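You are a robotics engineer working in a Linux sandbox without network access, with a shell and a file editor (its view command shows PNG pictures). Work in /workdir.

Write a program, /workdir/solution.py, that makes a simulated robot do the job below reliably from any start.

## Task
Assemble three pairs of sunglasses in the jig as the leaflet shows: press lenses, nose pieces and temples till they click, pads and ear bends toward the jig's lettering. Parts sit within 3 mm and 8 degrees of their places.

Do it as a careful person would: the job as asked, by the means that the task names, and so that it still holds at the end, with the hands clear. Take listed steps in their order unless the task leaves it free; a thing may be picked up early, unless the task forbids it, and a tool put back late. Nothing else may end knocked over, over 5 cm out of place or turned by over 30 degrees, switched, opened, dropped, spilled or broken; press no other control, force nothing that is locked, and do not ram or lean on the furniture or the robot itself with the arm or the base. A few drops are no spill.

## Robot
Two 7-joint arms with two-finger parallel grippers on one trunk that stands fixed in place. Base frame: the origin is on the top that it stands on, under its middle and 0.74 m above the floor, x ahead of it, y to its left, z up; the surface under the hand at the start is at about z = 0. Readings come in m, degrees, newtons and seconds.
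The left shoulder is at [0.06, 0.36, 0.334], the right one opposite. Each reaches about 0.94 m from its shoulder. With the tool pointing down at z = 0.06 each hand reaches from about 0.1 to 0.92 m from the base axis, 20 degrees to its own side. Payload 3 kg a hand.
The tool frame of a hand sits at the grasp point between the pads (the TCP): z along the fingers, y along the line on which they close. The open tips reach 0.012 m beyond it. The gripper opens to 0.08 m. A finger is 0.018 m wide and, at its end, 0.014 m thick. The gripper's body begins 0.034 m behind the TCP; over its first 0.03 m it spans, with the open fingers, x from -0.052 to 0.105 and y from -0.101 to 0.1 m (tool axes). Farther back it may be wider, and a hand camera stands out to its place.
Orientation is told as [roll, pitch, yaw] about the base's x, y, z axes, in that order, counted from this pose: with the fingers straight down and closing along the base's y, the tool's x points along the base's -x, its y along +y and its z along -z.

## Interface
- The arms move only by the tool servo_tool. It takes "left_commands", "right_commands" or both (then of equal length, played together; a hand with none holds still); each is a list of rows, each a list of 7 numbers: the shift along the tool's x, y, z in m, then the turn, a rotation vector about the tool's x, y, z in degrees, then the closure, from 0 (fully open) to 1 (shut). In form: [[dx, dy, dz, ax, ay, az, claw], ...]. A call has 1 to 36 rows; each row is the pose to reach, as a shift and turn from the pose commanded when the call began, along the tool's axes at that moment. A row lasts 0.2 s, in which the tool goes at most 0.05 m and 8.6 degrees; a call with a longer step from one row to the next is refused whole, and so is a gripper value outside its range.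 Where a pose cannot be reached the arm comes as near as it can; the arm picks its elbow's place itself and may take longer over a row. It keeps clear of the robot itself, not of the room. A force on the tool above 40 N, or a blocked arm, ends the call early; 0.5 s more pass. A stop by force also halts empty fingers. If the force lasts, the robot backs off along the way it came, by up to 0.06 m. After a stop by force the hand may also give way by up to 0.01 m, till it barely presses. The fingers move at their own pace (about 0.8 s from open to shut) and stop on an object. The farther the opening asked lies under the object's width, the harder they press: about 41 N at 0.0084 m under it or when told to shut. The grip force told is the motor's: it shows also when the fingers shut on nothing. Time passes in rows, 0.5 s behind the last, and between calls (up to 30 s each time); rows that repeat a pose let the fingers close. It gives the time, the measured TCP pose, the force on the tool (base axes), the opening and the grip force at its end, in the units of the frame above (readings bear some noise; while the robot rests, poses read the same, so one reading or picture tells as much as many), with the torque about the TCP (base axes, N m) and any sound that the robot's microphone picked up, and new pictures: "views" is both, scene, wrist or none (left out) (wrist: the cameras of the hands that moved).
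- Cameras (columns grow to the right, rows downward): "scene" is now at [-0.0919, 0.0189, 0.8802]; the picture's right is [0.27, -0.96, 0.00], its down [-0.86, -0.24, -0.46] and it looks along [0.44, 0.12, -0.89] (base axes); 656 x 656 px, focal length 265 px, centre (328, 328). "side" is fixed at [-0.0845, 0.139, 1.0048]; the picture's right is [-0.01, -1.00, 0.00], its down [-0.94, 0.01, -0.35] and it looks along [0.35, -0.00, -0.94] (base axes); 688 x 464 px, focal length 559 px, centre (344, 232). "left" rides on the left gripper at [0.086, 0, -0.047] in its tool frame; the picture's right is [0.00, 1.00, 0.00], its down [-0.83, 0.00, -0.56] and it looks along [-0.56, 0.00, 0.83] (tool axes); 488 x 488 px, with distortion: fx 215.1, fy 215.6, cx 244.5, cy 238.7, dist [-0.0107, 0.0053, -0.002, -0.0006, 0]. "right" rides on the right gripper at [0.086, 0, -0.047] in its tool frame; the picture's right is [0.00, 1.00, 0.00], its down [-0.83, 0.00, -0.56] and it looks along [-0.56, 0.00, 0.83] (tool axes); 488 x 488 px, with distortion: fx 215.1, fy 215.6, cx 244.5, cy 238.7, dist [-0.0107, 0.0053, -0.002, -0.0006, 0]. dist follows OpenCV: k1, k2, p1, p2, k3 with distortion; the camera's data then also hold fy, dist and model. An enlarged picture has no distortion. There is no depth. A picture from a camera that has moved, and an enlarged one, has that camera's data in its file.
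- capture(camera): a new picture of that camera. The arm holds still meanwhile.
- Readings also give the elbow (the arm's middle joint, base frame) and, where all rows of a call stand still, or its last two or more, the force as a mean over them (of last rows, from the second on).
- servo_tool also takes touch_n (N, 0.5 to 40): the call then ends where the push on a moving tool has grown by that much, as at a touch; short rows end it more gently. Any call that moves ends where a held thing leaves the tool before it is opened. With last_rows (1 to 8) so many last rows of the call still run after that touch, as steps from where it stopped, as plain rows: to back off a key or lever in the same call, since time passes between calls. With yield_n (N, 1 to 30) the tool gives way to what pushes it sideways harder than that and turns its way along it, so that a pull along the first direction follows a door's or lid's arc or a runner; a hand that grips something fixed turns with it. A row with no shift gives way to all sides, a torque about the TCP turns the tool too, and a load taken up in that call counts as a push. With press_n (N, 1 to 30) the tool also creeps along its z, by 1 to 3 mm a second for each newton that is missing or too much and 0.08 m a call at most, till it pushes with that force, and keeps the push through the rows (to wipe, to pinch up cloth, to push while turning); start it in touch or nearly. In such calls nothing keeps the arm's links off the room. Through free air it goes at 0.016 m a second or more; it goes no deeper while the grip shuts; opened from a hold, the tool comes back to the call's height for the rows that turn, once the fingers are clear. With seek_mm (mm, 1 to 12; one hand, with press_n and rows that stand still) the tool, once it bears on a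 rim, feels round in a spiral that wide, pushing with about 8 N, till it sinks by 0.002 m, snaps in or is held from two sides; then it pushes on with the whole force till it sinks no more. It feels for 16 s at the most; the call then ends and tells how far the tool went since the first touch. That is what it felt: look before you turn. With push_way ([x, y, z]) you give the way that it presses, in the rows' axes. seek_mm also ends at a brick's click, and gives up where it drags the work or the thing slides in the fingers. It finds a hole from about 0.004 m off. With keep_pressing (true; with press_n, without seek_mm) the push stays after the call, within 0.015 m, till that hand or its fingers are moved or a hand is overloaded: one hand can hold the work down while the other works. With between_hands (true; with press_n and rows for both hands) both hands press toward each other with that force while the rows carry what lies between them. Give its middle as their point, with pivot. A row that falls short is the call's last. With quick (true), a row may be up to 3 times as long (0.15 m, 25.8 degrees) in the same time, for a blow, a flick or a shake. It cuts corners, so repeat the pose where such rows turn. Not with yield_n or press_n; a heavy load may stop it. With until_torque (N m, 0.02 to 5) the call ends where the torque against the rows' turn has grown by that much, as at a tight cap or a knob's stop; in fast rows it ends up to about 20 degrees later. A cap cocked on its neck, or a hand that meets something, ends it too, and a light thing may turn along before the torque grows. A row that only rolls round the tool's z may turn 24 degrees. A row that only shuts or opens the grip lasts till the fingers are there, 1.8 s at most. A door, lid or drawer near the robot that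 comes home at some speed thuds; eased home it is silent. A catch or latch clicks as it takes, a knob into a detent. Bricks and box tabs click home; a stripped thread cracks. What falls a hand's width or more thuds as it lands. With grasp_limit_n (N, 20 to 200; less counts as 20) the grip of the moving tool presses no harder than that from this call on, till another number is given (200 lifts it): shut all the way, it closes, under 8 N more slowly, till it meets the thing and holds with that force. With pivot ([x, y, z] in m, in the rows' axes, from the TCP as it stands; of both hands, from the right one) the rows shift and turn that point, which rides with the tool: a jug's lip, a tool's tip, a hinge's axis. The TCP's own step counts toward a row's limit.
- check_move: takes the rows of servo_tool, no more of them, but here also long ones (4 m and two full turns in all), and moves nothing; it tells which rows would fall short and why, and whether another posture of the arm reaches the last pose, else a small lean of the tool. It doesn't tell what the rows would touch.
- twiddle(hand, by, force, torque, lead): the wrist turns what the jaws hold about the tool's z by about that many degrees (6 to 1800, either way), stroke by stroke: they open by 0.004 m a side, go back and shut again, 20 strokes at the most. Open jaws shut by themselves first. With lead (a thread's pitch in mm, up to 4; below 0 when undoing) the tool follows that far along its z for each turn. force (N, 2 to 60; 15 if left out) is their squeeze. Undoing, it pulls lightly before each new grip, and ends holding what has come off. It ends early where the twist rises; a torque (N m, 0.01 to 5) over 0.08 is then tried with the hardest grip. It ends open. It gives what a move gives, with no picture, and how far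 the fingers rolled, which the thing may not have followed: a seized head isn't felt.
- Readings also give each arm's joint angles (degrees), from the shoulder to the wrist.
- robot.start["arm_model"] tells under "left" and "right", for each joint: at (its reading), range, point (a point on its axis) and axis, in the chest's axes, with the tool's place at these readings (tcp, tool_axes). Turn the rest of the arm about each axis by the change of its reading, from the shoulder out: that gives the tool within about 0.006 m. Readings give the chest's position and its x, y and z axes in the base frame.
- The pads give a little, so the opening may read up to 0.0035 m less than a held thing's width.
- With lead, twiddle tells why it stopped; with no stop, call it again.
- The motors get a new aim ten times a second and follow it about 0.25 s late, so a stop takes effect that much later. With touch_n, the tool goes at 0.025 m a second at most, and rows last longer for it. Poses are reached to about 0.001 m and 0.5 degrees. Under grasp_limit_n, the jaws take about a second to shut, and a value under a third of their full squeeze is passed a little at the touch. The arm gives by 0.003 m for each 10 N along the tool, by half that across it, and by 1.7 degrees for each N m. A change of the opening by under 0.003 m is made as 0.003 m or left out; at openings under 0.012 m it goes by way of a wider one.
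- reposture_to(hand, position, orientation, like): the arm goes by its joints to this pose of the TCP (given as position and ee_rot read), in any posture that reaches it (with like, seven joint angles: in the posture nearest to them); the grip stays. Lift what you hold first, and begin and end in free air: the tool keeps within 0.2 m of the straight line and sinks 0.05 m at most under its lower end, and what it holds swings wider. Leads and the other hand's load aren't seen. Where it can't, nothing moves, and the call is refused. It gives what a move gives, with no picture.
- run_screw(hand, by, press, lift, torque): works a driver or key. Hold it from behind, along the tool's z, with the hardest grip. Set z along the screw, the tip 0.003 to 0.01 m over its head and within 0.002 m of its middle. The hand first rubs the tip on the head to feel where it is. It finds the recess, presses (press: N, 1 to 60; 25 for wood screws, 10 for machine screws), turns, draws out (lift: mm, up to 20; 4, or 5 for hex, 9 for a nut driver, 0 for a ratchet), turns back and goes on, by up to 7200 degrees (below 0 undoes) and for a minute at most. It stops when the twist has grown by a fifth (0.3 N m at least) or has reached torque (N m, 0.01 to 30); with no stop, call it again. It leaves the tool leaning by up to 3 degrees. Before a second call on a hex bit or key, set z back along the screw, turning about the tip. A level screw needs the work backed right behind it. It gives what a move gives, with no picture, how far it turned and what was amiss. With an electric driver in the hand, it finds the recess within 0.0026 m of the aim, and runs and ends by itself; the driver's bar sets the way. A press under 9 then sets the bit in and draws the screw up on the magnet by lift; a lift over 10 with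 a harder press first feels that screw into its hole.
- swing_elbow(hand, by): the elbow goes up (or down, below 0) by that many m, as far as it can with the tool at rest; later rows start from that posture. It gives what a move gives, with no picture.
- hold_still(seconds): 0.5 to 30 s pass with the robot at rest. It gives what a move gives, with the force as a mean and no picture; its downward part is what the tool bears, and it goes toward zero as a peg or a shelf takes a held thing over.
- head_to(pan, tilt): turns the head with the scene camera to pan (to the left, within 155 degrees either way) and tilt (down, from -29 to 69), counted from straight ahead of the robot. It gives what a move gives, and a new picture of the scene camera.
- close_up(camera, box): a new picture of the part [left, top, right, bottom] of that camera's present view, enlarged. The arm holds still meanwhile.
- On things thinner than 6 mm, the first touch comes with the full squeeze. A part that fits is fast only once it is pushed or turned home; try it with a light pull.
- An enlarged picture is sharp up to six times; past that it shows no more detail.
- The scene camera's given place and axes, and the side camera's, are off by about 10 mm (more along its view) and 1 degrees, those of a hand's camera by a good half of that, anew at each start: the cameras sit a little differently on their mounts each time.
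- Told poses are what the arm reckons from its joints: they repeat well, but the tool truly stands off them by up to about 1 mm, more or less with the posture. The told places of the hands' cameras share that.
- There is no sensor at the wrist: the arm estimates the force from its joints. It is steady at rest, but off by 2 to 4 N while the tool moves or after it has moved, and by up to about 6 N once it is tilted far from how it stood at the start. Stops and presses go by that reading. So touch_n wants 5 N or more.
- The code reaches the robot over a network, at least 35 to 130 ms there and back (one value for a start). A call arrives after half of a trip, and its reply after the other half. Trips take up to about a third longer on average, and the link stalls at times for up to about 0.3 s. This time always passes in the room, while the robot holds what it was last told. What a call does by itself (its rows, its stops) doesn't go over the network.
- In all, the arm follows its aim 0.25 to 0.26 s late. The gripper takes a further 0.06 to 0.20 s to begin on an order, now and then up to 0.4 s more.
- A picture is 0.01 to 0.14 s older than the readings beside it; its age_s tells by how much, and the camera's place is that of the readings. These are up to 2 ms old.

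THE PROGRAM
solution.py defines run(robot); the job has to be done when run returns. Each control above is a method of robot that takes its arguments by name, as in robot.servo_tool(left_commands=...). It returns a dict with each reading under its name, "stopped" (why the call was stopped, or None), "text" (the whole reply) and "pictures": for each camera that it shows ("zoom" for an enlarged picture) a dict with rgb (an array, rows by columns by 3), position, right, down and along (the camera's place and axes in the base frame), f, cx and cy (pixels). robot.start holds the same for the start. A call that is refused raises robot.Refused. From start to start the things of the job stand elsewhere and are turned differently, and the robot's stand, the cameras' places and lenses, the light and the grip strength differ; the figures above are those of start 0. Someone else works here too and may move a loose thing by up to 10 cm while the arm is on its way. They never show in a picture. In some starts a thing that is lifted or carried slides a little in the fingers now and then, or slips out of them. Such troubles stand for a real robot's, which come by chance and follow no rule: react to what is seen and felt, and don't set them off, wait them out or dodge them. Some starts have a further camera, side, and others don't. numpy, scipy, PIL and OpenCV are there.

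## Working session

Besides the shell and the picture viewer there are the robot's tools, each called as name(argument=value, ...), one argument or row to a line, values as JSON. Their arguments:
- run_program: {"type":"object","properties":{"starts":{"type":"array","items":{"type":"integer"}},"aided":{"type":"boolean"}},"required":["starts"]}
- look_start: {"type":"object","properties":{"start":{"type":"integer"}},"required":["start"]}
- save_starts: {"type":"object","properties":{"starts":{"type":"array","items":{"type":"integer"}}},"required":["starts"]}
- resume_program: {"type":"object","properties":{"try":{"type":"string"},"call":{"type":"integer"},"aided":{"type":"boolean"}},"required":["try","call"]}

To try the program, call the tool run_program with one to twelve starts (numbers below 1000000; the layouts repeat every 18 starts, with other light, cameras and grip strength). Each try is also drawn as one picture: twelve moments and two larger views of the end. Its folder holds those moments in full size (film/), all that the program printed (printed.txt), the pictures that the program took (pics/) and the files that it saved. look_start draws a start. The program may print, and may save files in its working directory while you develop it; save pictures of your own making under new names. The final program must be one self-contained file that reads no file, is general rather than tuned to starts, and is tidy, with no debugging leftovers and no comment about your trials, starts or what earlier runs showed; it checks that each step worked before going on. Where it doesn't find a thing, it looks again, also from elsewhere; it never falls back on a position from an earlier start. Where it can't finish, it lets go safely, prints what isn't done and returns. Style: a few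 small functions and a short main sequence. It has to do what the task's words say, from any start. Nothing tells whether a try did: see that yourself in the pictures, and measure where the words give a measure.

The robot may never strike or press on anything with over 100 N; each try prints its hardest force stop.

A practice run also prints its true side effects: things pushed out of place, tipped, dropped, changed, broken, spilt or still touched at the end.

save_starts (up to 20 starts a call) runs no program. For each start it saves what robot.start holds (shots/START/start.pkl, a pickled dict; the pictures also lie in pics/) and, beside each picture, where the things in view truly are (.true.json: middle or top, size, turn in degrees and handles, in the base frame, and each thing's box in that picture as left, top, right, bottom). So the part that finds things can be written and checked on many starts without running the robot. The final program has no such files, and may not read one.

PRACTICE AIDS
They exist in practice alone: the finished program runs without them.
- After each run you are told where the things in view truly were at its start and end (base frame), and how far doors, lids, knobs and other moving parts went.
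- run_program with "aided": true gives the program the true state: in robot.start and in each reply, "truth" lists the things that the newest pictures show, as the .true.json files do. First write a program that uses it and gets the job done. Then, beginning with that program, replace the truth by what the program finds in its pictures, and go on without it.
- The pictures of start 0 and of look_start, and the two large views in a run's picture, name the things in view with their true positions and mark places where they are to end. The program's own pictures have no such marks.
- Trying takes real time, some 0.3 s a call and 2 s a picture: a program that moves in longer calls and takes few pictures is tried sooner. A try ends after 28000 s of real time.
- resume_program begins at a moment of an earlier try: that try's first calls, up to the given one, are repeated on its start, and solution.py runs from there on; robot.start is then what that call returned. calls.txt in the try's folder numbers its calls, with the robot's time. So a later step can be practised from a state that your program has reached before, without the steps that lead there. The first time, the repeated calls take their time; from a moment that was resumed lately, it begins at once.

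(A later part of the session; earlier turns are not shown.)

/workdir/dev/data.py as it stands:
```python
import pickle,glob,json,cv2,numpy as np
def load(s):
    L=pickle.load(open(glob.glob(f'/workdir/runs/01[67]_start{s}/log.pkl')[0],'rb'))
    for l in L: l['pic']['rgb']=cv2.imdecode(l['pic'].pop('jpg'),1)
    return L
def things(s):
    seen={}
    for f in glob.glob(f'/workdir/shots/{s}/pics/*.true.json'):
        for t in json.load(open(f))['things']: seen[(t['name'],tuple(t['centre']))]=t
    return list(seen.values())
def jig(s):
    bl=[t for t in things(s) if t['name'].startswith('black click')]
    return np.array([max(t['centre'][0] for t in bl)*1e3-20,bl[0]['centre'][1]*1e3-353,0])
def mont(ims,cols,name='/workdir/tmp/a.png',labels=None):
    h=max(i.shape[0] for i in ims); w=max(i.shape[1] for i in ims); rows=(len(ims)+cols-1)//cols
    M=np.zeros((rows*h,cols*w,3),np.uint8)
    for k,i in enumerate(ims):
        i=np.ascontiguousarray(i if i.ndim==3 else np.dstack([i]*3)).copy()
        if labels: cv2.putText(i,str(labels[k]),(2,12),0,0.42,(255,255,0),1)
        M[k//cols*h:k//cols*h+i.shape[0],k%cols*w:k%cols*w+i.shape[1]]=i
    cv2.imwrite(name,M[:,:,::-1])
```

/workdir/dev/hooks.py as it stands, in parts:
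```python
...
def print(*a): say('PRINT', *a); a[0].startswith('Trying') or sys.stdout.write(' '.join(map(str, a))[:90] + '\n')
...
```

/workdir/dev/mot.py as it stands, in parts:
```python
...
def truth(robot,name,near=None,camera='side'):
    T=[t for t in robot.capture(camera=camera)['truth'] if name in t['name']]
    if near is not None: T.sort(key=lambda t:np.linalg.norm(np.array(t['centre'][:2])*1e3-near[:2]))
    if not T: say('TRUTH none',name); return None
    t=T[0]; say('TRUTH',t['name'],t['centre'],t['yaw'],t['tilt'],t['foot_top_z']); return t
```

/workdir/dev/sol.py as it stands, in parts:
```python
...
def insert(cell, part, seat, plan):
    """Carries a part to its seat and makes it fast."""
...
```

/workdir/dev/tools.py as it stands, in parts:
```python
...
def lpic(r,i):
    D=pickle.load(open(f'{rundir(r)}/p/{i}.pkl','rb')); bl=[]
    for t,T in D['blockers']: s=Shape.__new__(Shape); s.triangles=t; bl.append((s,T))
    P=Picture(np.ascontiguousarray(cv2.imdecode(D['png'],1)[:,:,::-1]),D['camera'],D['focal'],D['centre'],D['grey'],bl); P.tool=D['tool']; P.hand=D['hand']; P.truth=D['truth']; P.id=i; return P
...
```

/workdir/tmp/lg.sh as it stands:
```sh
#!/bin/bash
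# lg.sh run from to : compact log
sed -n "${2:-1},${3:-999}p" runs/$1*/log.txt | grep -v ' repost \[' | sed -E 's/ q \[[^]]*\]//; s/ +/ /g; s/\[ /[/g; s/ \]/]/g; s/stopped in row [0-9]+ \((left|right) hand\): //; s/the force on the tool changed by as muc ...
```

```bash
cd /workdir; cat src/80_job.py; cat dev/hooks.py; cat build.sh
```

```text
# ---------------------------------------------------------------- taking and placing

Plan = namedtuple('Plan', 'twin grip goal source target')
ABOVE = shift(z=5)


def approach_with(room, pose, kind, grip, joints_before):
    return room.approach(pose, hand_boxes(grip.width, grip.opening), joints_before, kind.box, pose @ inv(grip.pose))


def leaning(kind, poses, grip, leans):
    """Poses tipped by each of some turns of the hand, with the part's lowest point as high as before."""
    tipped = poses @ (grip.pose @ leans @ inv(grip.pose))[:, None]
    tipped[..., 2, 3] += lowest(poses, kind.hull) - lowest(tipped, kind.hull)
    return tipped


def plan_move(cell, part, goals, leans, costs=0, rough=False):
    """The best way to carry a part to one of some goal poses with one of some leans, or None."""
    kind, room = part.kind, cache(lambda arm: cell.room(arm, part))
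    costs = costs + norm(twist(leans), axis=1)[:, None] / 8

    def estimates(arm, grip):
        return costs + reach_estimate(arm, leaning(kind, goals, grip, leans) @ grip.pose)

    def price_target(source, twin, grip, lean, choice):
        goal = leaning(kind, goals[[choice]], grip, leans[[lean]])[0, 0]
        offer = approach_with(room(source.arm), ABOVE @ goal @ grip.pose, kind, grip, source.joints)
        return offer and (offer[0], Plan(twin, grip, goal, source, offer[1]))

    def price(arm, twin, grip):
        pose = part.pose @ twin @ grip.pose
        offer = approach_with(room(arm), pose, kind, grip, arm.joints)
        if not offer or clearance(pose[None], hand_boxes(0, 0)[:5], part.cloud())[0] < 0:
            return None
        table = estimates(arm, grip)
        ends = zip(*np.unravel_index(np.argsort(table, None)[:40], table.shape))
        best = cheapest([(table[end], (offer[1], twin, grip, *end)) for end in ends], price_target, 2)
        return best and (offer[0] + best[0] - table.min(), best[1])

    choices = [*product(kind.twins, kind.grips), *product([np.eye(4)], part.rough_grips() if rough else [])]
    options = [(grip.cost + cell.switch_cost(arm) + reach_estimate(arm, part.pose @ twin @ grip.pose), (arm, twin, grip))
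               for arm, (twin, grip) in product(cell.arms, choices)]
    best = cheapest([(cost + estimates(arm, grip).min(), (arm, twin, grip))
                     for cost, (arm, twin, grip) in options if cost < np.inf], price, 6)


def take(cell, part, plan):
    """Grips a part and lifts it."""
    arm, kind, grip = plan.source.arm, part.kind, plan.grip
    cell.go(plan.source)
    arm.jaws(grip.opening)
    picture = arm.snap(part.middle(), kind.shape.radius + 15, cell.blockers(part))
    pose = fit(kind.shape, part.pose, [picture], (1, 1, .5, .5, .5, 1.5, 0), max(kind.grain, .35))
    if merit(kind, pose, [picture]) < .5 * kind.sure or norm(apply(pose, kind.shape.middle) - part.middle()) > 3.5:
        raise Gone(part, 'is no longer where it was')
    goal = pose @ plan.twin @ grip.pose
    if arm.lower(goal) < kind.slack:
        arm.jaws(0, grasp_limit_n=kind.force)
    if not -(12 if grip.rough else 2.5) < arm.width - grip.width < 2.5:
        arm.failures.append(goal)
        let_go(arm, grip.opening, plan.source)
        raise Mishap(f'the fingers missed a {kind.name}')
    x, _, z = place(inv(goal) @ arm.pose)
    arm.held, arm.grip = part, grip._replace(pose=grip.pose @ shift(x, 0, z), width=arm.width)
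    arm.origin = plan.source._replace(pose=arm.pose), pose @ plan.twin
    arm.rise(plan.source.hover[2, 3])


def let_go(arm, opening, stop):
    arm.held = None
    arm.jaws(opening)
    arm.rise(stop.hover[2, 3])


def jig_error(cell, picture):
    """How far off the jig seems in a picture, as a motion in the base frame. It is nothing where the jig is unclear."""
    seen = fit(JIG, cell.jig, [picture], (1.2, 1.2, .5, .15, .15, .3, 0), .55)
    return seen @ inv(cell.jig) if support(JIG, seen, picture, .55) > .3 else np.eye(4)


def measure_hold(arm, others=()):
    """Finds how the held part lies in the fingers."""
    part, kind = arm.held, arm.held.kind
    pictures = [arm.snap(part.middle(), kind.shape.radius + 8), *others]
    poses = [fit(kind.shape, part.pose, pictures, spread, kind.grain / 1.5, arm.grip.pose)
             for spread in ((1, .5, .5, .4, 1.5, 1, 0), (3, .5, 3, 1.5, 8, 2, 0))]
    marks = [merit(kind, pose, pictures) for pose in poses]
    part.pose = poses[int(marks[1] > 1.15 * marks[0])]
    arm.grip = arm.grip._replace(pose=inv(part.pose) @ arm.pose)


def line_up(cell, goal):
    """Measures the jig and the held part from above a goal, a temple also from the side. Returns the goal as found."""
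    arm, part, others = cell.arm, cell.arm.held, []
    error = jig_error(cell, arm.snap(place(goal), 115, [*cell.blockers(), (part.kind.shape, part.pose)]))
    if part.stands():
        others.append(cell.glance(place(part.pose), 115, arm.pose[:3, 1]))
        others[0].camera = error @ inv(jig_error(cell, others[0])) @ others[0].camera
    if not arm.grip.rough:
        measure_hold(arm, others)
    return error @ goal


def set_on(cell, stop, goal, gap):
    """Lowers the held part from a stop until it touches within a gap above a goal. Returns the stop that served."""
    arm, kind = cell.arm, cell.arm.held.kind
    cell.go(stop)
    for _ in range(3):
        pose = line_up(cell, goal) @ arm.grip.pose
        if np.abs(twist(inv(stop.pose) @ ABOVE @ pose)).max() > 8:
            if not (offer := approach_with(cell.room(arm), ABOVE @ pose, kind, arm.grip, arm.joints)):
                break
            cell.go(stop := offer[1])
            continue
        try:
            if arm.lower(shift(z=-2) @ pose) < gap + 2:
                return stop
        except Gone as gone:
            if gone.part.pose[2, 3] - goal[2, 3] < gap and not gone.part.stands():
                return stop
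            raise
        arm.rise(stop.hover[2, 3])
    arm.failures.append(stop.pose)
    raise Mishap(f'a {kind.name} does not go down')


def put_down(cell, stop, goal):
    let_go(cell.arm, cell.arm.grip.opening, set_on(cell, stop, goal, 8))


def free_places(cell, part):
    """Poses in which to leave a part for a while, on the table or a temple in the rack.

    Each comes with its cost and with the lean from which the part still falls into it."""
    kind, points = part.kind, np.vstack([cell.room(arm, part).points for arm in cell.arms])
    low, tall = KDTree(points[points[:, 2] < 200, :2]), KDTree(points[(points[:, 2] > 40) & (points[:, 2] < 200), :2])

    def best(goals, steadiness):
        middles = apply(goals, kind.shape.middle)[:, 0]
        reach = np.sort([reach_estimate(arm, frame(middles) @ DOWN) for arm in cell.arms], 0)
        costs = (norm(middles - part.middle(), axis=1) / 500 + np.maximum(0, 150 - tall.query(middles[:, :2])[0]) / 25
                 + np.maximum(0, 60 - low.query(middles[:, :2])[0]) / 40 + (1, .5) @ reach + angle(goals[:, :3, 2], UP) / 6)
        return [(goals[k], costs[k], steadiness) for k in np.argsort(costs)[:48]]

    places, chosen = [place(other.pose) for other in cell.parts], []
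    slots = [slot for slot in cell.jig @ RACK if norm(places - place(slot), axis=1).min() > 15]
    if slots and kind in TEMPLE.values():
        chosen += best(np.array(slots), 0)
    spots = cell.jig @ [shift(x, y) @ yaw for x, y, yaw in product(range(-245, 240, 40), range(-380, 500, 40), yaws(45))]
    for rest in kind.rests:
        lying = rest @ shift(*-kind.shape.middle)
        x, y, z = apply(lying, kind.cloud).T
        goals = spots @ shift(z=-z.min()) @ lying
        goals = goals[low.query(apply(goals, kind.cloud[::15])[..., :2], distance_upper_bound=30)[0].min(1) > 28]
        chosen += best(goals, .7 * np.degrees(np.arctan(min(np.ptp(x), np.ptp(y)) / 2 / (z.mean() - z.min()))))
    return map(np.array, zip(*chosen))


def set_aside(cell, part):
    """Moves a part to a free place from where it is easy to take, and turns it upright as far as one grip can."""
    goals, costs, steadiness = free_places(cell, part)
    leans = np.arange(-40, 41, 10)
    plan = plan_move(cell, part, goals, turns('y', leans), np.where(abs(leans[:, None]) > steadiness, np.inf, costs), True)
    if not plan:
        raise Mishap(f'a {part.kind.name} cannot be gripped where it lies')
    take(cell, part, plan)
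    put_down(cell, plan.target, plan.goal)


def put_back(cell):
    """Returns the held part to where it was taken from."""
    arm, (stop, pose) = cell.arm, cell.arm.origin
    with suppress(Mishap):
        put_down(cell, stop._replace(pose=ABOVE @ stop.pose), pose)
    if arm.held:
        cell.go(stop)
        arm.lower(stop.pose)
        let_go(arm, arm.grip.opening, stop)


def press_home(cell, part, spot):
    """Presses on a part with the shut fingertips, above a spot. Tells whether it clicked."""
    options, room = [], cache(lambda arm: cell.room(arm, part))
    top, present = spot + UP * part.kind.cloud[:, 2].max(), level(cell.arm.aim @ DOWN, 0)
    for arm, yaw, tilt in product(cell.arms, yaws(30), (0, -15, 15, -30, 30)):
        tips = frame(top) @ frame(axes=(present @ yaw)[:3, :3]) @ turn('y', tilt) @ DOWN @ shift(5.5 * np.sign(tilt), 0, -12)
        cost = abs(tilt) / 8 + norm(twist(inv(arm.pose) @ tips)[3:]) / 100 + cell.switch_cost(arm)
        options.append((cost + reach_estimate(arm, tips), (arm, ABOVE @ tips)))
    offer = cheapest(options, lambda arm, pose: room(arm).approach(pose, hand_boxes(0, 0), arm.joints))
    if not offer:
        raise Mishap(f'a {part.kind.name} cannot be pressed where it lies')
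    stop, arm = offer[1], offer[1].arm
    cell.go(stop)
    arm.jaws(0)
    arm.snapped = False
    if arm.lower(shift(z=-7) @ stop.pose) > 7 or not arm.press():
        arm.failures.append(stop.pose)
    arm.rise(stop.hover[2, 3])
    return arm.snapped


# ---------------------------------------------------------------- the job

def seat_pose(cell, seat):
    return cell.jig @ shift(*seat.place)


def loose(cell, kind=None):
    return [part for part in cell.parts if kind in (part.kind, None) and not part.seat]


def in_the_way(cell, part, goal, margin=5):
    """The loose parts that lie on a part, or within a margin of where it is to go. A front would wall small ones in."""
    here, there = KDTree(part.cloud()[:, :2]), KDTree(apply(goal, part.kind.cloud)[:, :2])

    def hinders(other):
        points = other.cloud()
        gaps, nearest = here.query(points[:, :2])
        covers = (gaps < 1.5).any() and np.median((points[:, 2] - part.cloud()[nearest, 2])[gaps < 1.5]) > 0
        walled = part.kind in FRONT.values() and other.kind not in FRONT.values()
        return there.query(points[:, :2])[0].min() < margin + 15 * walled or covers and not part.stands()

    return [other for other in loose(cell) if other is not part and not other.stands() and hinders(other)]


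def misfit(part, goal):
    """How far any point of a part is from where it would be at a pose."""
    return min(norm(apply(part.pose @ twin, part.kind.cloud) - apply(goal, part.kind.cloud), axis=1).max()
               for twin in part.kind.twins)


def measure(cell, part):
    if not part.stands() and not cell.inspect(part):
        raise Gone(part, 'is no longer where it was')


def make_fast(cell, part, seat):
    """Checks a front in its nest, or presses another part until it clicks. One that will not may be upside down."""
    goal, clicks = seat_pose(cell, seat), part.kind not in FRONT.values()
    if not (clicks and press_home(cell, part, place(goal))):
        measure(cell, part)
        if misfit(part, goal) > 3.5:
            raise Mishap(f'a {part.kind.name} does not lie on its seat')
        if clicks and not press_home(cell, part, place(goal)):
            part.pose = part.pose @ part.kind.flips[-1]
            raise Mishap(f'a {part.kind.name} did not click')
    part.pose, part.seat = goal, seat


def insert(cell, part, seat, plan):
    """Carries a part to its seat and makes it fast."""
    arm = plan.source.arm
    take(cell, part, plan)
    arm.snapped = False
    stop = set_on(cell, plan.target, plan.goal, part.kind.gap)
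    if part.stands() and not arm.press():
        arm.rise(stop.hover[2, 3])
        raise Mishap(f'a {part.kind.name} did not click')
    let_go(arm, arm.grip.opening, stop)
    if arm.snapped and part.kind not in FRONT.values():
        part.pose, part.seat = plan.goal, seat
    else:
        make_fast(cell, part, seat)


def work_on(cell, seat):
    """Fills a seat, or does what has to be done before it can be filled."""
    if not loose(cell, seat.kind):
        return cell.search()
    goal = seat_pose(cell, seat)
    part = min(loose(cell, seat.kind),
               key=lambda part: (misfit(part, goal) > 10, part.tries // 2, len(in_the_way(cell, part, goal))))
    part.tries += 1
    hindrances = in_the_way(cell, part, goal)
    if not hindrances:
        measure(cell, part)
        if misfit(part, goal) < 3.5 and part.tries % 2:
            return make_fast(cell, part, seat)
        if plan := plan_move(cell, part, goal[None], turns('x', part.kind.leans)):
            return insert(cell, part, seat, plan)
        hindrances = in_the_way(cell, part, goal, 30) + in_the_way(cell, part, part.pose, 15) * (part.tries > 1)
    if hindrances:
        part = min(hindrances, key=lambda other: other.tries)
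        part.tries += 1
        measure(cell, part)
    set_aside(cell, part)


def recover(cell, mishap):
    """Frees the hand after a mishap, and looks for a part that has gone."""
    cell.arm.rise(cell.arm.pose[2, 3] + 20)
    if cell.arm.held:
        put_back(cell)
    if isinstance(mishap, Gone):
        cell.parts.remove(mishap.part)
        cell.search(mishap.part.middle())


def open_seats(cell, seats):
    return [seat for seat in seats if seat not in [part.seat for part in cell.parts]]


def do_step(cell, seats):
    """Fills the seats of one of the leaflet's steps, those first that nothing is in the way of."""
    tries = Counter()

    def trouble(seat):
        goal = seat_pose(cell, seat)
        return tries[seat] // 3 + min([len(in_the_way(cell, part, goal)) for part in loose(cell, seat.kind)], default=9)

    while open_seats(cell, seats):
        seat = min(open_seats(cell, seats), key=trouble)
        tries[seat] += 1
        if tries[seat] > 12:
            raise Mishap(f'gave up on a {seat.kind.name}')
        try:
            work_on(cell, seat)
        except Mishap as mishap:
            print(f'Trying again: {mishap}.')
            with suppress(Gone):
                recover(cell, mishap)


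def run(robot):
    cell = Cell(robot)
    try:
        cell.prepare()
        for seats in STEPS:
            do_step(cell, seats)
    except Mishap as mishap:
        print(f'Stopped: {mishap}.')
    undone = [f'{seat.kind.name} of the {seat.colour} pair' for seats in STEPS for seat in open_seats(cell, seats)]
    print('Not done: ' + ', '.join(undone) if undone else 'All three pairs are assembled.')
    with suppress(Mishap):
        cell.park(cell.arm)


# ================================================================ DEV HOOKS
import os, pickle, time, traceback, sys
np.set_printoptions(suppress=True, linewidth=200, precision=1)
_G = dict(n=0, t=0, pic=0, truth=None, quiet=0, cell=None)
def say(*a):
    with open('log.txt', 'a') as f: f.write('%4d %5.0f %4.0f ' % (_G['n'], _G['t'], time.process_time()) + ' '.join(str(x) for x in a) + '\n')
def _show(T): return '%s%s' % (place(T).round(1), Rotation.from_matrix(T[:3, :3]).as_euler('xyz', degrees=True).round(1))
def _rel(T):
    c = _G['cell']; return _show(T if c is None or c.jig is None else inv(c.jig) @ T)
class _Proxy:
    def __init__(s, r): s.r, s.start, s.Refused = r, r.start, r.Refused
    def __getattr__(s, name):
        def call(**kw):
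            try: r = getattr(s.r, name)(**kw)
            except s.r.Refused as e:
                _G['n'] += 1; say('   REFUSED', name, str(e)[:200], {k: np.round(v, 3) for k, v in kw.items() if k in ('position', 'like')}); raise
            _G['n'] += 1; _G['t'] = r.get('t', _G['t'])
            if r.get('truth') is not None: _G['truth'] = r['truth']
            if name != 'close_up':
                h = kw.get('hand') or ('left' if 'left_commands' in kw else 'right')
                extra = [l for l in r['text'].split('\n') if l and not l.startswith(('left_', 'right_', 't:', 'chest', 'head', 'truth', 'left joints', 'right joints', 'stopped in', 'stops so'))]
                say('   .', name[:5], h[0], {k: v for k, v in kw.items() if k.endswith('_n') or k.endswith('_mm')} or '', np.array(r[h + '_position']) * 1e3, np.array(r[h + '_ee_rot']).round().astype(int),
                    'F', np.array(r[h + '_contact_force']).round().astype(int), 'w%.1f' % (r[h + '_gripper_width'] * 1e3), 'q%s' % np.array(r[h + '_joint angles']).round().astype(int) if name[0] == 'r' else '',
                    ' | '.join(extra)[:200], ('STOP ' + r['stopped'][-110:]) if r['stopped'] else '')
            return r
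        return call
def _wrap(owner, name, after=None, before=None):
    f = getattr(owner, name) if owner else globals()[name]
    def g(*a, **k):
        if before: before(*a, **k)
        r = f(*a, **k)
        if after: after(r, *a, **k)
        return r
    setattr(owner, name, g) if owner else globals().__setitem__(name, g)
def _snapped(P, arm, *a, **k):
    _G['pic'] += 1; P.id = _G['pic']; os.makedirs('p', exist_ok=True)
    pickle.dump(dict(png=cv2.imencode('.jpg', P.image[:, :, ::-1], [1, 96])[1], camera=P.camera, focal=P.focal, centre=P.centre, grey=P.grey, tool=arm.pose, hand=arm.name,
                     blockers=[(s.triangles, T) for s, T in P.blockers], truth=_G['truth']), open('p/%d.pkl' % P.id, 'wb'))
    say('   pic', P.id, arm.name[0])
def _name(shape):
    return next((k.name for k in KINDS if k.shape is shape), 'JIG' if shape is JIG else 'STATION' if shape is STATION else 'SHEET' if shape is SHEET else 'fingers')
def _fitted(T, shape, guess, pictures, *a, **k):
    with open('fits.pkl', 'ab') as f: pickle.dump((_name(shape), [p.id for p in pictures], guess, T, a), f)
    if not _G['quiet']: say('  fit', _name(shape), [p.id for p in pictures], _rel(T), 'd', twist(inv(guess) @ T), 'sup %.2f' % support(shape, T, pictures[0], .45))
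def _true(part):
    key = part.kind.name.replace(' front', ' sunglass').replace(' temple', ' click')
    T = [t for t in _G['truth'] or [] if key in t['name']]
    if not T: return ''
    t = min(T, key=lambda t: norm(np.array(t['centre']) * 1e3 - part.middle()))
    return 'TRUE d%s tilt %s' % (part.middle() - np.array(t['centre']) * 1e3, t['tilt'])
def _hush(*a, **k): _G['quiet'] += 1
def _sighted(found, kind, pictures, *a, **k):
    _G['quiet'] -= 1
    with open('sight.pkl', 'ab') as f: pickle.dump((kind.name, [p.id for p in pictures], [(p.merit, p.pose) for p in found]), f)
    if found and (found[0].merit > .1 or len(pictures) > 1):
        say('  sight', kind.name, [p.id for p in pictures], ' '.join('%.2f' % p.merit for p in found), _rel(found[0].pose), _true(found[0]))
def _planned(plan, cell, part, *a, **k):
    say(' plan', part.kind.name, plan and '%s cost %.1f open %d pick %s put %s' % (plan.source.arm.name, plan.grip.cost, plan.grip.opening, _rel(plan.source.pose @ DOWN), _rel(plan.target.pose @ DOWN)))
def _state(cell, seat):
    say('WORK', seat.kind.name, seat.colour, seat.place)
    os.makedirs('s', exist_ok=True)
    pickle.dump(dict(jig=cell.jig, leaflet=cell.leaflet, arm=cell.arm and cell.arm.name, arms=[(a.mount, a.grey, a.claw, a.aim, a.joints) for a in cell.arms], pic=_G['pic'], n=_G['n'],
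                     parts=[(p.kind.name, p.pose, p.merit, p.seat and (p.seat.colour, p.seat.place), p.tries) for p in cell.parts]), open('s/%d.pkl' % _G['n'], 'wb'))
_wrap(None, 'silhouette', lambda r, p, *a: setattr(r, 'id', p.id)); _wrap(Arm, 'snap', _snapped); _wrap(None, 'fit', _fitted); _wrap(None, 'sightings', _sighted, _hush); _wrap(None, 'plan_move', _planned); _wrap(None, 'work_on', None, _state)
_wrap(Cell, '__init__', lambda r, c, *a: _G.update(cell=c))
_wrap(Cell, 'calibrate', lambda r, c, arm: say('CALIB', arm.name, twist(arm.mount).round(2).tolist(), _show(c.jig), arm.grey))
_wrap(Cell, 'read_rack', lambda r, c: say('RACK', [(p.kind.name[:3], round(float(p.merit), 2)) for p in c.parts]))
_wrap(Cell, 'search', lambda r, c, *a: say('SEARCHED missing', [k.name for k in c.missing()]))
_wrap(None, 'measure_hold', lambda r, arm, *a: say(' HOLD', arm.held.kind.name, twist(inv(_G['g0']) @ arm.grip.pose)), lambda arm, *a: _G.update(g0=arm.grip.pose))
_wrap(Arm, 'lower', lambda r, arm, goal: arm.held and say(' GAP', arm.held.kind.name, '%.1f' % (r - 2)))
_wrap(None, 'press_home', lambda r, c, part, *a: say(' PRESSED', part.kind.name, r))
_wrap(None, 'insert', lambda r, c, part, *a: say('DONE', part.kind.name, _rel(part.pose)))
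_wrap(None, 'set_aside', None, lambda c, part: say(' ASIDE', part.kind.name))
def print(*a): say('PRINT', *a); a[0].startswith('Trying') or sys.stdout.write(' '.join(map(str, a))[:90] + '\n')
_run = run
def run(robot):
    proxy = _Proxy(robot)
    if os.path.exists('/workdir/tmp/resume.txt'):
        folder, n = open('/workdir/tmp/resume.txt').read().split()
        S = pickle.load(open(f'/workdir/runs/{folder}/s/{n}.pkl', 'rb')); first = pickle.load(open(f'/workdir/runs/{folder}/start.pkl', 'rb'))
        _G.update(n=S['n'], pic=S['pic']); proxy.start = first
        def prepare(c):
            c.leaflet = S['leaflet']; c.set_jig(S['jig']); c.arm = next((a for a in c.arms if a.name == S['arm']), None)
            for a, (a.mount, a.grey, a.claw, a.aim, _) in zip(c.arms, S['arms']): a.read(robot.start)
            for name, pose, m, seat, tries in S['parts']:
                p = Part(next(k for k in KINDS if k.name == name), pose, m); p.tries = tries; c.parts.append(p)
                p.seat = seat and next(s for step in STEPS for s in step if s.kind is p.kind and (s.colour, s.place[1]) == (seat[0], seat[1][1]))
        Cell.prepare = prepare
    else:
        pickle.dump(dict(robot.start), open('start.pkl', 'wb'))
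    try: _run(proxy)
    except Exception:
        say(traceback.format_exc()); sys.stdout.write(traceback.format_exc()[-600:])
    say('END')
#!/bin/bash
# build.sh [dev]: joins src/*.py into sol.py (for offline tests) and, with an argument, into solution.py
cd /workdir; cat src/*.py > dev/sol.py
[ "$1" = final ] && cp dev/sol.py solution.py
[ "$1" = dev ] && cat dev/sol.py dev/hooks.py > solution.py
exit 0
```

```bash
cd /workdir; cat dev/sum.sh dev/lg.sh; cat dev/tools.py | head -120; cat tmp/st1.py; cat tmp/why.py
```

```text
#!/bin/bash
# sum.sh RUN [FROM [TO]]: one-line-per-job summary
awk -v a=${2:-0} -v b=${3:-99999} '$1+0>=a && $1+0<=b' /workdir/runs/$1/log.txt | python3 -c "
import sys,re
o=''
for l in sys.stdin:
    w=l.split(None,3)
    if len(w)<4: continue
    t=w[3].strip()
    if t.startswith('WORK'): o+='\n%s %s:'%(w[0],' '.join(t.split()[1:3]))
    elif t.startswith('plan'):
        m=re.search(r'(left|right) cost (\S+)',t); o+=' '+(m[1][0].upper()+m[2] if m else 'noplan')
    elif t.startswith('ASIDE'): o+=' aside(%s)'%t[6:]
    elif t.startswith('GAP'): o+=' g'+t.split()[-1]
    elif t.startswith('PRESSED'): o+=' P'+t.split()[-1][0]
    elif t.startswith('DONE'): o+=' ok'
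    elif t.startswith('PRINT'): o+=' [%s]'%t[6:].replace('Trying again: ','')[:55]
    elif t.startswith('SEARCHED'): o+=' S'+t[17:]
    elif t.startswith('REFUSED'): o+=' REF'
    elif 'STOP' in t and ('40 N' in t or 'block' in t or 'force' in t and 'touch' not in t): o+=' !%s'%w[0]
    elif t.startswith('Traceback'): o+=' CRASH'
import os
L=o.split('\n')
if not os.environ.get('ALL'): L=[l for l in L if not re.fullmatch(r'\d+ [a-z ]+: [LR][\d.]+ g-?[\d.]+( PT)? ok',l)]
print('\n'.join(L))"
#!/bin/bash
# lg.sh RUN FROM TO [all]: the log between two call numbers
awk -v a=$2 -v b=$3 '$1+0>=a && $1+0<=b' /workdir/runs/$1/log.txt | if [ -n "$4" ]; then cat; else grep -v '   \. \|   pic'; fi | cut -c1-5,16-${W:-170} | sed 's/  */ /g'
import sys; sys.path.insert(0,'/workdir/dev')
import pickle,time,glob,numpy as np,cv2
import sol; from sol import *
import data; from data import mont
np.set_printoptions(suppress=True,linewidth=170,precision=2)
def told(p): 
    u,_,vt=np.linalg.svd(np.array([p['right'],p['down'],p['along']]).T); return frame(np.array(p['position'])*1e3,u@vt)
def pic(l,e=np.eye(4)):
    p=l['pic']; return Picture(p['rgb'],told(p)@e,p['f'],np.array([p['cx'],p['cy']])-.5)
def draw(P,items,sc=1,count=1500):
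    im=cv2.resize(P.image,None,fx=sc,fy=sc,interpolation=cv2.INTER_CUBIC if sc>=1 else cv2.INTER_AREA)
    for it in items:
        shape,pose=it[:2]; col=it[2] if len(it)>2 else (0,255,255)
        pts,_=seen_outline(shape,pose,P,count); q=np.round((P.project(apply(pose,pts))+.5)*sc-.5).astype(int)
        im[q[:,1],q[:,0]]=col
    return im
def show(T): return '%s %s'%(place(T).round(1),Rotation.from_matrix(T[:3,:3]).as_euler('xyz',degrees=True).round(1))
def stations(s,D=None):
    M=pickle.load(open('/workdir/tmp/M.pkl','rb')); D=D or data.load(s); out=[]
    for dy in(-330,-110,110,330):
        ls=[l for l in D if l['tag']==f'tile{dy}']
        if ls:
            P=stitch([pic(l,M[s,ls[0]['hand']][0]) for l in ls]); P.tool=ls[0]['T']; out.append(P)
    return out
def ortho(P,x0,x1,y0,y1,z,res,o=(0,0),step=20):
    gx=np.arange(x1,x0,-res)-res/2; gy=np.arange(y1,y0,-res)-res/2
    X=np.stack([*np.meshgrid(gx+o[0],gy+o[1],indexing='ij'),np.full((len(gx),len(gy)),z)],-1)
    im=cv2.remap(P.image,P.project(X).astype(np.float32),None,cv2.INTER_LINEAR); ov=im.copy()
    if not step: return im
    for x in range(int(np.ceil(x0/step))*step,int(x1)+1,step): t=int((x1-x)/res); cv2.line(ov,(0,t),(9999,t),(0,255,255)); cv2.putText(im,str(x),(0,t-1),0,.35,(255,255,255))
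    for y in range(int(np.ceil(y0/step))*step,int(y1)+1,step): t=int((y1-y)/res); cv2.line(ov,(t,0),(t,9999),(0,255,255)); cv2.putText(im,str(y),(t+1,10),0,.35,(255,255,255))
    return cv2.addWeighted(im,.8,ov,.2,0)
def stitch(tiles):
    """One picture from enlarged parts of the same view."""
    focal = tiles[0].focal
    boxes = [(-.5 - tile.centre, np.array(tile.image.shape[1::-1]) - .5 - tile.centre) for tile in tiles]
    corners = np.array([np.array(pair) * focal / tile.focal for pair, tile in zip(boxes, tiles)])
    centre, size = -corners[:, 0].min(0) - .5, np.ptp(corners, axis=(0, 1)).round().astype(int)
    image = np.zeros((size[1], size[0], 3), np.uint8)
    for tile in tiles:
        scale = focal / tile.focal
        mapping = np.c_[np.eye(2) * scale, centre - tile.centre * scale]
        cv2.warpAffine(tile.image, mapping, tuple(size), image, borderMode=cv2.BORDER_TRANSPARENT)
    return Picture(image, tiles[0].camera, focal, centre, tiles[0].grey, tiles[0].blockers)



# ---- replay of logged runs
class _Rob:
    def __init__(s,start): s.start=start
def rundir(r): return glob.glob(f'/workdir/runs/{r}*')[0] if '/' not in r else r
def state(r,n=None):
    d=rundir(r); ns=sorted(int(f.split('/')[-1][:-4]) for f in glob.glob(d+'/s/*.pkl')); n=max(k for k in ns if n is None or k<=n)
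    S=pickle.load(open(f'{d}/s/{n}.pkl','rb')); c=Cell(_Rob(pickle.load(open(d+'/start.pkl','rb')))); c.leaflet=S.get('leaflet',shift(160)); c.set_jig(S['jig'])
    c.arm=next((a for a in c.arms if a.name==S['arm']),None)
    for a,(a.mount,a.grey,a.claw,a.aim,a.joints) in zip(c.arms,S['arms']): a.pose=a.aim
    for name,pose,m,seat,tries in S['parts']:
        p=Part(KIND[name],pose,m); p.tries=tries; c.parts.append(p)
        p.seat=seat and next(s for step in STEPS for s in step if s.kind is p.kind and (s.colour,s.place[1])==(seat[0],seat[1][1]))
    return c
KIND={k.name:k for k in KINDS}
def lpic(r,i):
    D=pickle.load(open(f'{rundir(r)}/p/{i}.pkl','rb')); bl=[]
    for t,T in D['blockers']: s=Shape.__new__(Shape); s.triangles=t; bl.append((s,T))
    P=Picture(np.ascontiguousarray(cv2.imdecode(D['png'],1)[:,:,::-1]),D['camera'],D['focal'],D['centre'],D['grey'],bl); P.tool=D['tool']; P.hand=D['hand']; P.truth=D['truth']; P.id=i; return P
def stream(f):
    out=[]
    try:
        with open(f,'rb') as h:
            while True: out.append(pickle.load(h))
    except (EOFError,FileNotFoundError): return out
def annotated(r,i,sc=1):
    P=lpic(r,i); d=rundir(r); items=[]
    for name,ids,g,T,a in stream(d+'/fits.pkl'):
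        if i in ids and (name in KIND or name=='JIG'): items.append((KIND[name].shape if name in KIND else JIG,T))
    S=[(KIND[name].shape,f[0][1]) for name,ids,f in stream(d+'/sight.pkl') if i in ids and f and f[0][0]>.1]
    if any(i in ids for _,ids,_ in stream(d+'/sight.pkl')): items=S
    return draw(P,items,sc,300)
import re,glob,sys
for r in sys.argv[2:]:
  for f in sorted(glob.glob(f'/workdir/runs/{r}*/log.txt')):
    L=open(f).read().split('\n'); o=[]
    for i,l in enumerate(L):
        if 'GAP' in l and sys.argv[1] in l:
            g=l.split()[-1]; zs=[]; s=''
            for m in L[i+1:i+25]:
                if 'WORK' in m or 'GAP' in m: break
                if 'press_n' in m or (zs and '. servo' in m):
                    z=re.search(r'\[\s*(\S+)\s+(\S+)\s+(\S+)\]',m); F=re.search(r'F \[\s*(\S+)\s+(\S+)\s+(\S+)\]',m); zs.append(float(z[3]))
                    if 'snap' in m: s='%d'%len(zs); break
                if 'PRESSED' in m: s='X'; break
            if zs: o.append('%s%s@%.1f:%s'%(l.split()[4][:2],g,zs[0],s))
    print(f.split('/')[-2],' '.join(o))
import sys; sys.path.insert(0,'/workdir/dev')
from tools import *
def why(room,pose,hand,load,jb):
    points = room.points[norm(room.points[:, :2] - place(pose)[:2], axis=1) < 240]
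    sn = clearance(pose[None], hand, points, 4)[0]
    if sn<.2: return 'snug%.1f'%sn
    line = frame(np.outer(np.arange(8, 210, 8), UP)) @ pose
    overhead = points[points[:, 2] > max(35, place(pose)[2] - 20)]
    r = np.minimum(clearance(line, hand, points), clearance(line@load[1], load[0], overhead))
    free = (np.minimum.accumulate(r) > .2) & (np.minimum(r, clearance(line@load[1], load[0], points)) > 5)
    h = np.nonzero(free[4:])[0] + 4
    if not len(h): return 'line'
    ch=room.arm.chain; hover=line[h[0]]
    high=ch.postures(hover)
    if not len(high): return 'noIK'
    low,us=ch.solve(pose,high)
    if not us.any(): return 'noIKlow'
    rm=room.around_arm(np.vstack([high,low])).reshape(2,-1).min(0)
    o=room.posture(pose,hover,jb)
    if o: return 'OK%.1f'%o[0]
    return 'post '+' '.join('r%d/j%d/q%d'%(a,b,c) for a,b,c,u in zip(rm,np.abs(high-low).max(1),low[:,2],us) if u)
def table(c,part,pose=None,rough=False,arms=None,only=None):
    pose=part.pose if pose is None else pose; k=part.kind
    for a in arms or c.arms:
        room=c.room(a,part); C=Counter(); ex={}
        for i,(tw,g) in enumerate([*product(k.twins,k.grips),*product([np.eye(4)],part.rough_grips() if rough else [])]):
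            T=pose@tw@g.pose
            if T[2,2]<-.55 and abs(T[2,1])<.6:
                w=why(room,T,hand_boxes(g.width,g.opening),(k.box,inv(g.pose)),a.joints); key=w[:4].rstrip('0123456789.-'); C[key]+=1; ex.setdefault(key,[]).append((w,int(angle(-T[:3,2],UP)),round(float(g.cost),1)))
        print(a.name,dict(C)); 
        for key in ex:
            if key in('OK','post'): print('   ',ex[key][:6])
            if key=='snug': print('   best snug',max(ex[key],key=lambda e:float(e[0][4:])))
def first_state(r):
    ns=sorted(int(f.split('/')[-1][:-4]) for f in glob.glob(rundir(r)+'/s/*.pkl')); c=state(r,ns[0])
    for b in c.arms: b.joints,b.pose,b.width=b.parked,b.parking,30
    return c
def near(c,x,y): return min(c.parts,key=lambda p:norm(place(inv(c.jig)@p.pose)[:2]-(x,y)))
if __name__=='__main__':
    r,x,y=sys.argv[1],float(sys.argv[2]),float(sys.argv[3]); c=first_state(r); p=near(c,x,y)
    print(p.kind.name,show(p.pose),'%.2f'%p.merit); table(c,p,rough=len(sys.argv)>4)
```

```bash
cd /workdir; python tmp/st1.py lens runs/025_start* 2>&1 | cut -c1-170 | head -80
```

```text
(no output)
```

```bash
cd /workdir; python tmp/st1.py lens 024 025 | cut -c1-200; for r in 025_start26 025_start14 025_start27 025_start31; do echo == $r; dev/sum.sh $r | cut -c1-200 | tail -8; done
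```

```text
024_start18 bl4.3@31.2:4 bl2.9@-90.0:4 br3.9@31.4:6 br4.0@31.3:4 gr4.3@31.2:4
024_start19 bl3.7@31.3:4 bl4.6@31.3:3 br4.1@30.4:1 br4.5@31.4:3 gr4.1@30.2:1 gr2.5@31.5:4
024_start20 bl4.3@30.9:4 bl3.5@30.9:2 br3.3@30.9:3 br3.4@-90.0:3 gr3.6@30.7:2 gr3.0@30.8:4
024_start21 bl4.6@30.2:1 bl4.0@30.3:1 br3.9@31.3:3 br3.9@31.3:3 gr4.5@31.3:4 gr3.7@31.1:3
024_start22 bl4.4@31.4:3 bl4.6@31.5:4 br4.5@31.6:4 br4.3@31.6:2 gr4.8@32.4:X gr3.9@31.5:4
024_start23 
024_start24 bl4.1@31.9:4 bl3.8@31.6:3 br4.2@30.7:1 br4.6@31.7:4
024_start25 
024_start28 bl5.1@31.4:3 br5.1@30.3:1 br4.8@31.5:2 gr5.0@31.2:2 gr5.0@31.3:3
024_start29 
024_start34 
024_start35 bl4.6@31.3:2 bl4.4@31.1:3 br3.5@31.2:2 br3.4@31.2:3 gr4.0@31.2:4 gr5.2@31.4:4
025_start12 bl4.9@31.3:3 bl4.2@31.4:4 br4.1@89.0:1 br3.3@90.0:3 gr3.5@31.3:3 gr4.9@31.5:3
025_start14 bl4.3@-90.0:3 bl3.9@-90.0:3 br4.0@31.4:3 br3.8@-90.0:2 gr4.1@33.8:X
025_start23 bl3.2@31.5:4 bl4.2@30.4:1 br4.7@31.3:2 br4.6@31.3:3 gr4.2@31.5:2
025_start24 bl4.5@31.3:4 bl4.3@31.5:4 br4.2@30.8:1 br4.0@31.6:4 gr4.1@31.9:2 gr4.7@31.7:4
025_start25 bl4.1@31.2:3 bl4.2@30.5:1 br4.5@31.4:4 br4.0@31.4:2 gr3.6@31.3:4 gr3.8@31.4:4
025_start26 bl4.4@33.6:X
025_start27 bl4.8@-89.0:1 bl5.0@30.8:4 br5.3@29.8:1 br3.8@30.9:2 gr4.4@31.3:X
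025_start29 bl3.7@31.9:3
025_start31 bl3.8@31.1:3 bl4.2@1.0:4 br4.2@31.2:5 br4.0@34.6:X
025_start33 bl4.0@31.4:4 bl5.3@89.0:3 br3.6@-89.0:3 br4.4@31.1:2 gr4.9@29.9:1
025_start34 bl5.3@31.2:3 br4.5@30.2:1 br4.8@31.5:3 gr3.6@31.4:3 gr4.4@31.2:3
025_start35 bl3.7@30.6:3 bl3.8@30.7:3 br4.1@31.2:3 br3.9@30.6:2 gr3.9@30.4:4 gr5.0@30.5:4
== 025_start26
 S[]
192 red front: L1.5 [the fingers missed a red front.]
235 black front: aside(nose piece) R0.0 g0.1
283 blue lens: L0.0 g4.4 PF CRASH
== 025_start14
 REF REF S[]
197 cream front: aside(nose piece) R0.2 g0.3
280 blue lens: L0.0 g3.9 !312 PT ok
382 green lens: L0.0 g4.1 !411 PF CRASH
== 025_start27
 REF S[]
120 red front: R0.2 [a red front is no longer where it was.] S[]
164 cream front: aside(nose piece) L0.0 g-2.1
249 blue lens: L0.0 g4.8 !279 PT ok
280 blue lens: L0.0 g5.0 !312 PT ok
376 green lens: L0.0 g4.4 PF CRASH
== 025_start31
333 cream front: aside(nose piece) R0.2 g-1.2
355 cream front: R0.0 [a cream front slipped out of the fingers.] S[]
403 cream front: [a blue lens is no longer where it was.] S[]
418 cream front: [a brown lens is no longer where it was.] S['brown lens']
575 blue lens: [a blue lens is no longer where it was.] S[]
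589 blue lens: L0.0 g4.2 !624 PT ok
659 green lens: [a green lens is no longer where it was.] S[]
679 brown lens: L0.0 g4.0 !708 !709 PF CRASH
```

```bash
cd /workdir; W=190 dev/lg.sh 025_start26 283 330 all | head -70; python - <<'E'
import sys; sys.path.insert(0,'/workdir/dev')
from tools import *
P=lpic('025_start26',70); print(P.truth[:2])
E
```

```text
 283 pic 87 l
 283 sight black front [86, 87] 0.41 0.41 0.41 0.41 0.41 0.34 [71.3 0.1 13.3][-0.1 -0.3 -0.3] TRUE d[ 0. -0.1 0.3] tilt 0
 283 DONE black front [72. 0. 13.][0. 0. 0.]
 283 WORK blue lens cream (-72, -33, 15.6)
 284 . repos l [ 363.9 -266.1 169. ] [ 0 0 -90] F [ 0 0 -1] w52.5 q[ 62 36 2 91 -2 53 -25] 
 285 pic 88 l
 286 . repos l [ 350.9 -254.9 156.3] [ 0 0 -45] F [ 1 -2 -1] w52.5 q[64 34 1 96 -1 49 20] 
 287 . repos l [ 338.4 -241.6 145.6] [0 0 0] F [ 0 -1 -2] w52.5 q[ 65 32 0 101 0 46 66] 
 288 pic 89 l
 288 sight blue lens [88, 89] 0.76 0.76 0.75 0.75 0.75 0.75 0.75 0.75 0.75 0.75 0.75 0.74 0.73 0.32 0.31 0.28 0.28 0.28 0.22 0.21 0.20 0.18 [ -0.9 -159.6 24.5][-0.7 -1. -0.6
 288 plan blue lens left cost 0.0 open 46 pick [ -1.1 -159.5 36. ][ 1. -0.7 -90.6] put [-72. -33. 32.1][ 0. -0. -90.]
 289 . repos l [ 352.4 -241.5 111.1] [ 0 -1 -45] F [-1 -2 -4] w52.5 q[ 63 36 1 100 -1 43 20] 
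 290 . repos l [ 364.6 -240. 75.9] [ 1 0 -90] F [ 0 -3 0] w52.5 q[ 63 41 0 99 -2 40 -26] 
 291 . servo l [ 364.4 -240. 75.8] [ 1 0 -90] F [ 0 -3 0] w47.5 
 292 pic 90 l
 292 fit blue lens [90] [ -1.1 -159.7 24.6][-0.4 -0.9 -0.9] d [-0.1 -0. 0. 0.3 0.1 -0.3] sup 0.95
 293 . servo l [ 364.5 -240. 75.8] [ 1 0 -91] F [ 0 -3 0] w47.5 
 294 . servo l {'touch_n': 8} [ 364.7 -240. 53.5] [ 1 0 -91] F [-2 0 -1] w47.5 
 295 . servo l {'touch_n': 6} [ 365.1 -240. 35.8] [ 1 0 -91] F [ 0 -2 0] w47.5 
 296 . servo l {'grasp_limit_n': 22} [ 365.1 -240. 35.9] [ 1 0 -91] F [ 0 -2 0] w32.8 
 297 . servo l [ 364.4 -239.5 75.8] [ 1 0 -91] F [ 1 -2 -2] w32.8 
 298 . repos l [ 293.4 -113.4 72.4] [ 0 0 -90] F [ 1 1 -2] w32.8 q[ 61 23 2 131 -2 25 -25] 
 299 pic 91 l
 299 fit JIG [91] [-0.7 0.5 0.2][-0.1 -0.1 -0. ] d [-0.7 0.5 0.2 -0.1 -0.1 -0. ] sup 0.53
 300 pic 92 l
 300 fit blue lens [92] [-72.5 -32.8 61.1][ 0.3 -0.2 -0.6] d [-0.1 0.2 0. 0.4 -0. -0.5] sup 0.82
 300 fit blue lens [92] [-72.4 -32.6 61.2][ 0.4 -0. -0.3] d [-0.1 0.4 0.2 0.5 0.2 -0.2] sup 0.82
 300 HOLD blue lens [-0.1 0.1 0. 0. -0.4 -0.5]
 301 . servo l [ 293.4 -112.9 72.1] [ 0 -1 -90] F [ 0 1 -3] w32.8 
 302 . servo l {'touch_n': 8} [ 293.2 -112.7 43. ] [ 0 -1 -90] F [ 0 0 -1] w32.8 
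 303 . servo l {'touch_n': 6} [ 293.5 -113.4 31.4] [ 0 -1 -90] F [ 0 -2 -2] w32.8 STOP l changed by as much as was asked; the commanded pose now lies on the row's line, a
 303 GAP blue lens 4.4
 304 . servo l [ 293.6 -113.4 31.4] [ 0 -1 -90] F [ 0 -2 -2] w45.7 
 305 . servo l [ 293. -113.2 71.9] [ 0 -1 -90] F [-1 -3 -3] w45.7 
 306 . repos l [ 294. -113.3 74.4] [ 0 0 -90] F [ 0 -2 -3] w45.7 q[ 60 23 3 131 -3 25 -24] 
 307 . servo l [ 294. -113.3 74.3] [ 0 0 -90] F [ 0 -2 -3] w0.0 
 308 . servo l [ 294. -113.4 74.3] [ 0 0 -90] F [ 0 -2 -3] w0.0 
 309 . servo l {'touch_n': 8} [ 293.7 -113.2 45.5] [ 0 0 -90] F [-1 -1 -1] w0.0 
 310 . servo l {'touch_n': 6} [ 293.9 -113.7 33.7] [ 0 0 -90] F [ 0 -1 -1] w0.0 STOP l changed by as much as was asked; the commanded pose now lies on the row's line, as
 311 . servo l {'press_n': 12} [ 294.2 -114.1 33.6] [ 0 0 -90] F [ 0 0 10] w0.0 
 312 . servo l {'press_n': 18} [ 294.2 -114.2 33.6] [ 0 0 -90] F [-2 4 20] w0.0 
 313 . servo l {'press_n': 24} [ 294.2 -114.2 33.5] [ 0 0 -90] F [-3 5 23] w0.0 
 314 . servo l {'press_n': 30} [ 294.2 -114.2 33.5] [ 0 0 -90] F [-4 8 30] w0.0 
 315 . servo l [ 294.1 -114.4 33.4] [ 0 0 -90] F [-5 9 32] w0.0 
 316 . servo l [ 294.2 -114.4 33.4] [ 0 0 -90] F [-5 10 35] w0.0 
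 317 . servo l [ 294.5 -114.9 35.5] [ 0 0 -90] F [ 0 -3 0] w0.0 STOP ol passed its limit at 51 N (the readings are from after the stop); the commanded pose is now the 
 318 . servo l [ 294.1 -114.2 72.2] [ 0 0 -90] F [-1 0 -4] w0.0 
 318 PRESSED blue lens False
 319 . repos l [ 292.6 -138.7 169.1] [ 0 0 -90] F [-1 -1 -2] w0.0 q[ 61 14 4 127 -1 39 -24] 
 320 pic 93 l
 321 . repos l [ 296.8 -192.4 145.5] [ -2 16 -91] F [ 0 -2 -1] w0.0 q[ 65 31 4 101 -7 64 -19] 
 322 . repos l [ 292. -217.3 129.2] [ 0 34 -90] F [-1 -1 -2] w0.0 q[ 70 48 2 75 -11 90 -15] 
 323 pic 94 l
 323 Traceback (most recent call last):
 323 END
[{'name': 'black sunglass front', 'centre': [0.461, 0.12, 0.021], 'size': [0.143, 0.046, 0.012], 'yaw': -121.0, 'tilt': 18, 'foot_top_z': [-0.002, 0.044]}, {'name': 'red sunglass front', 'centre': [0.18, -0.199, 0.006], 'size': [0.143, 0.053, 0.012], 'yaw': -81.0, 'tilt': 0, 'foot_top_z': [0.0, 0.012]}]
```

```bash
cd /workdir; cat tmp/v.py; python tmp/v.py 025_start26 91 92 93 94
```

```text
import sys; sys.path.insert(0,'/workdir/dev')
from tools import *
r=sys.argv[1]; ids=list(map(int,sys.argv[2:])); sc=1 if len(ids)<=6 else .7
mont([annotated(r,i,sc) for i in ids],min(len(ids),3 if len(ids)<=6 else 4),labels=ids)
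```

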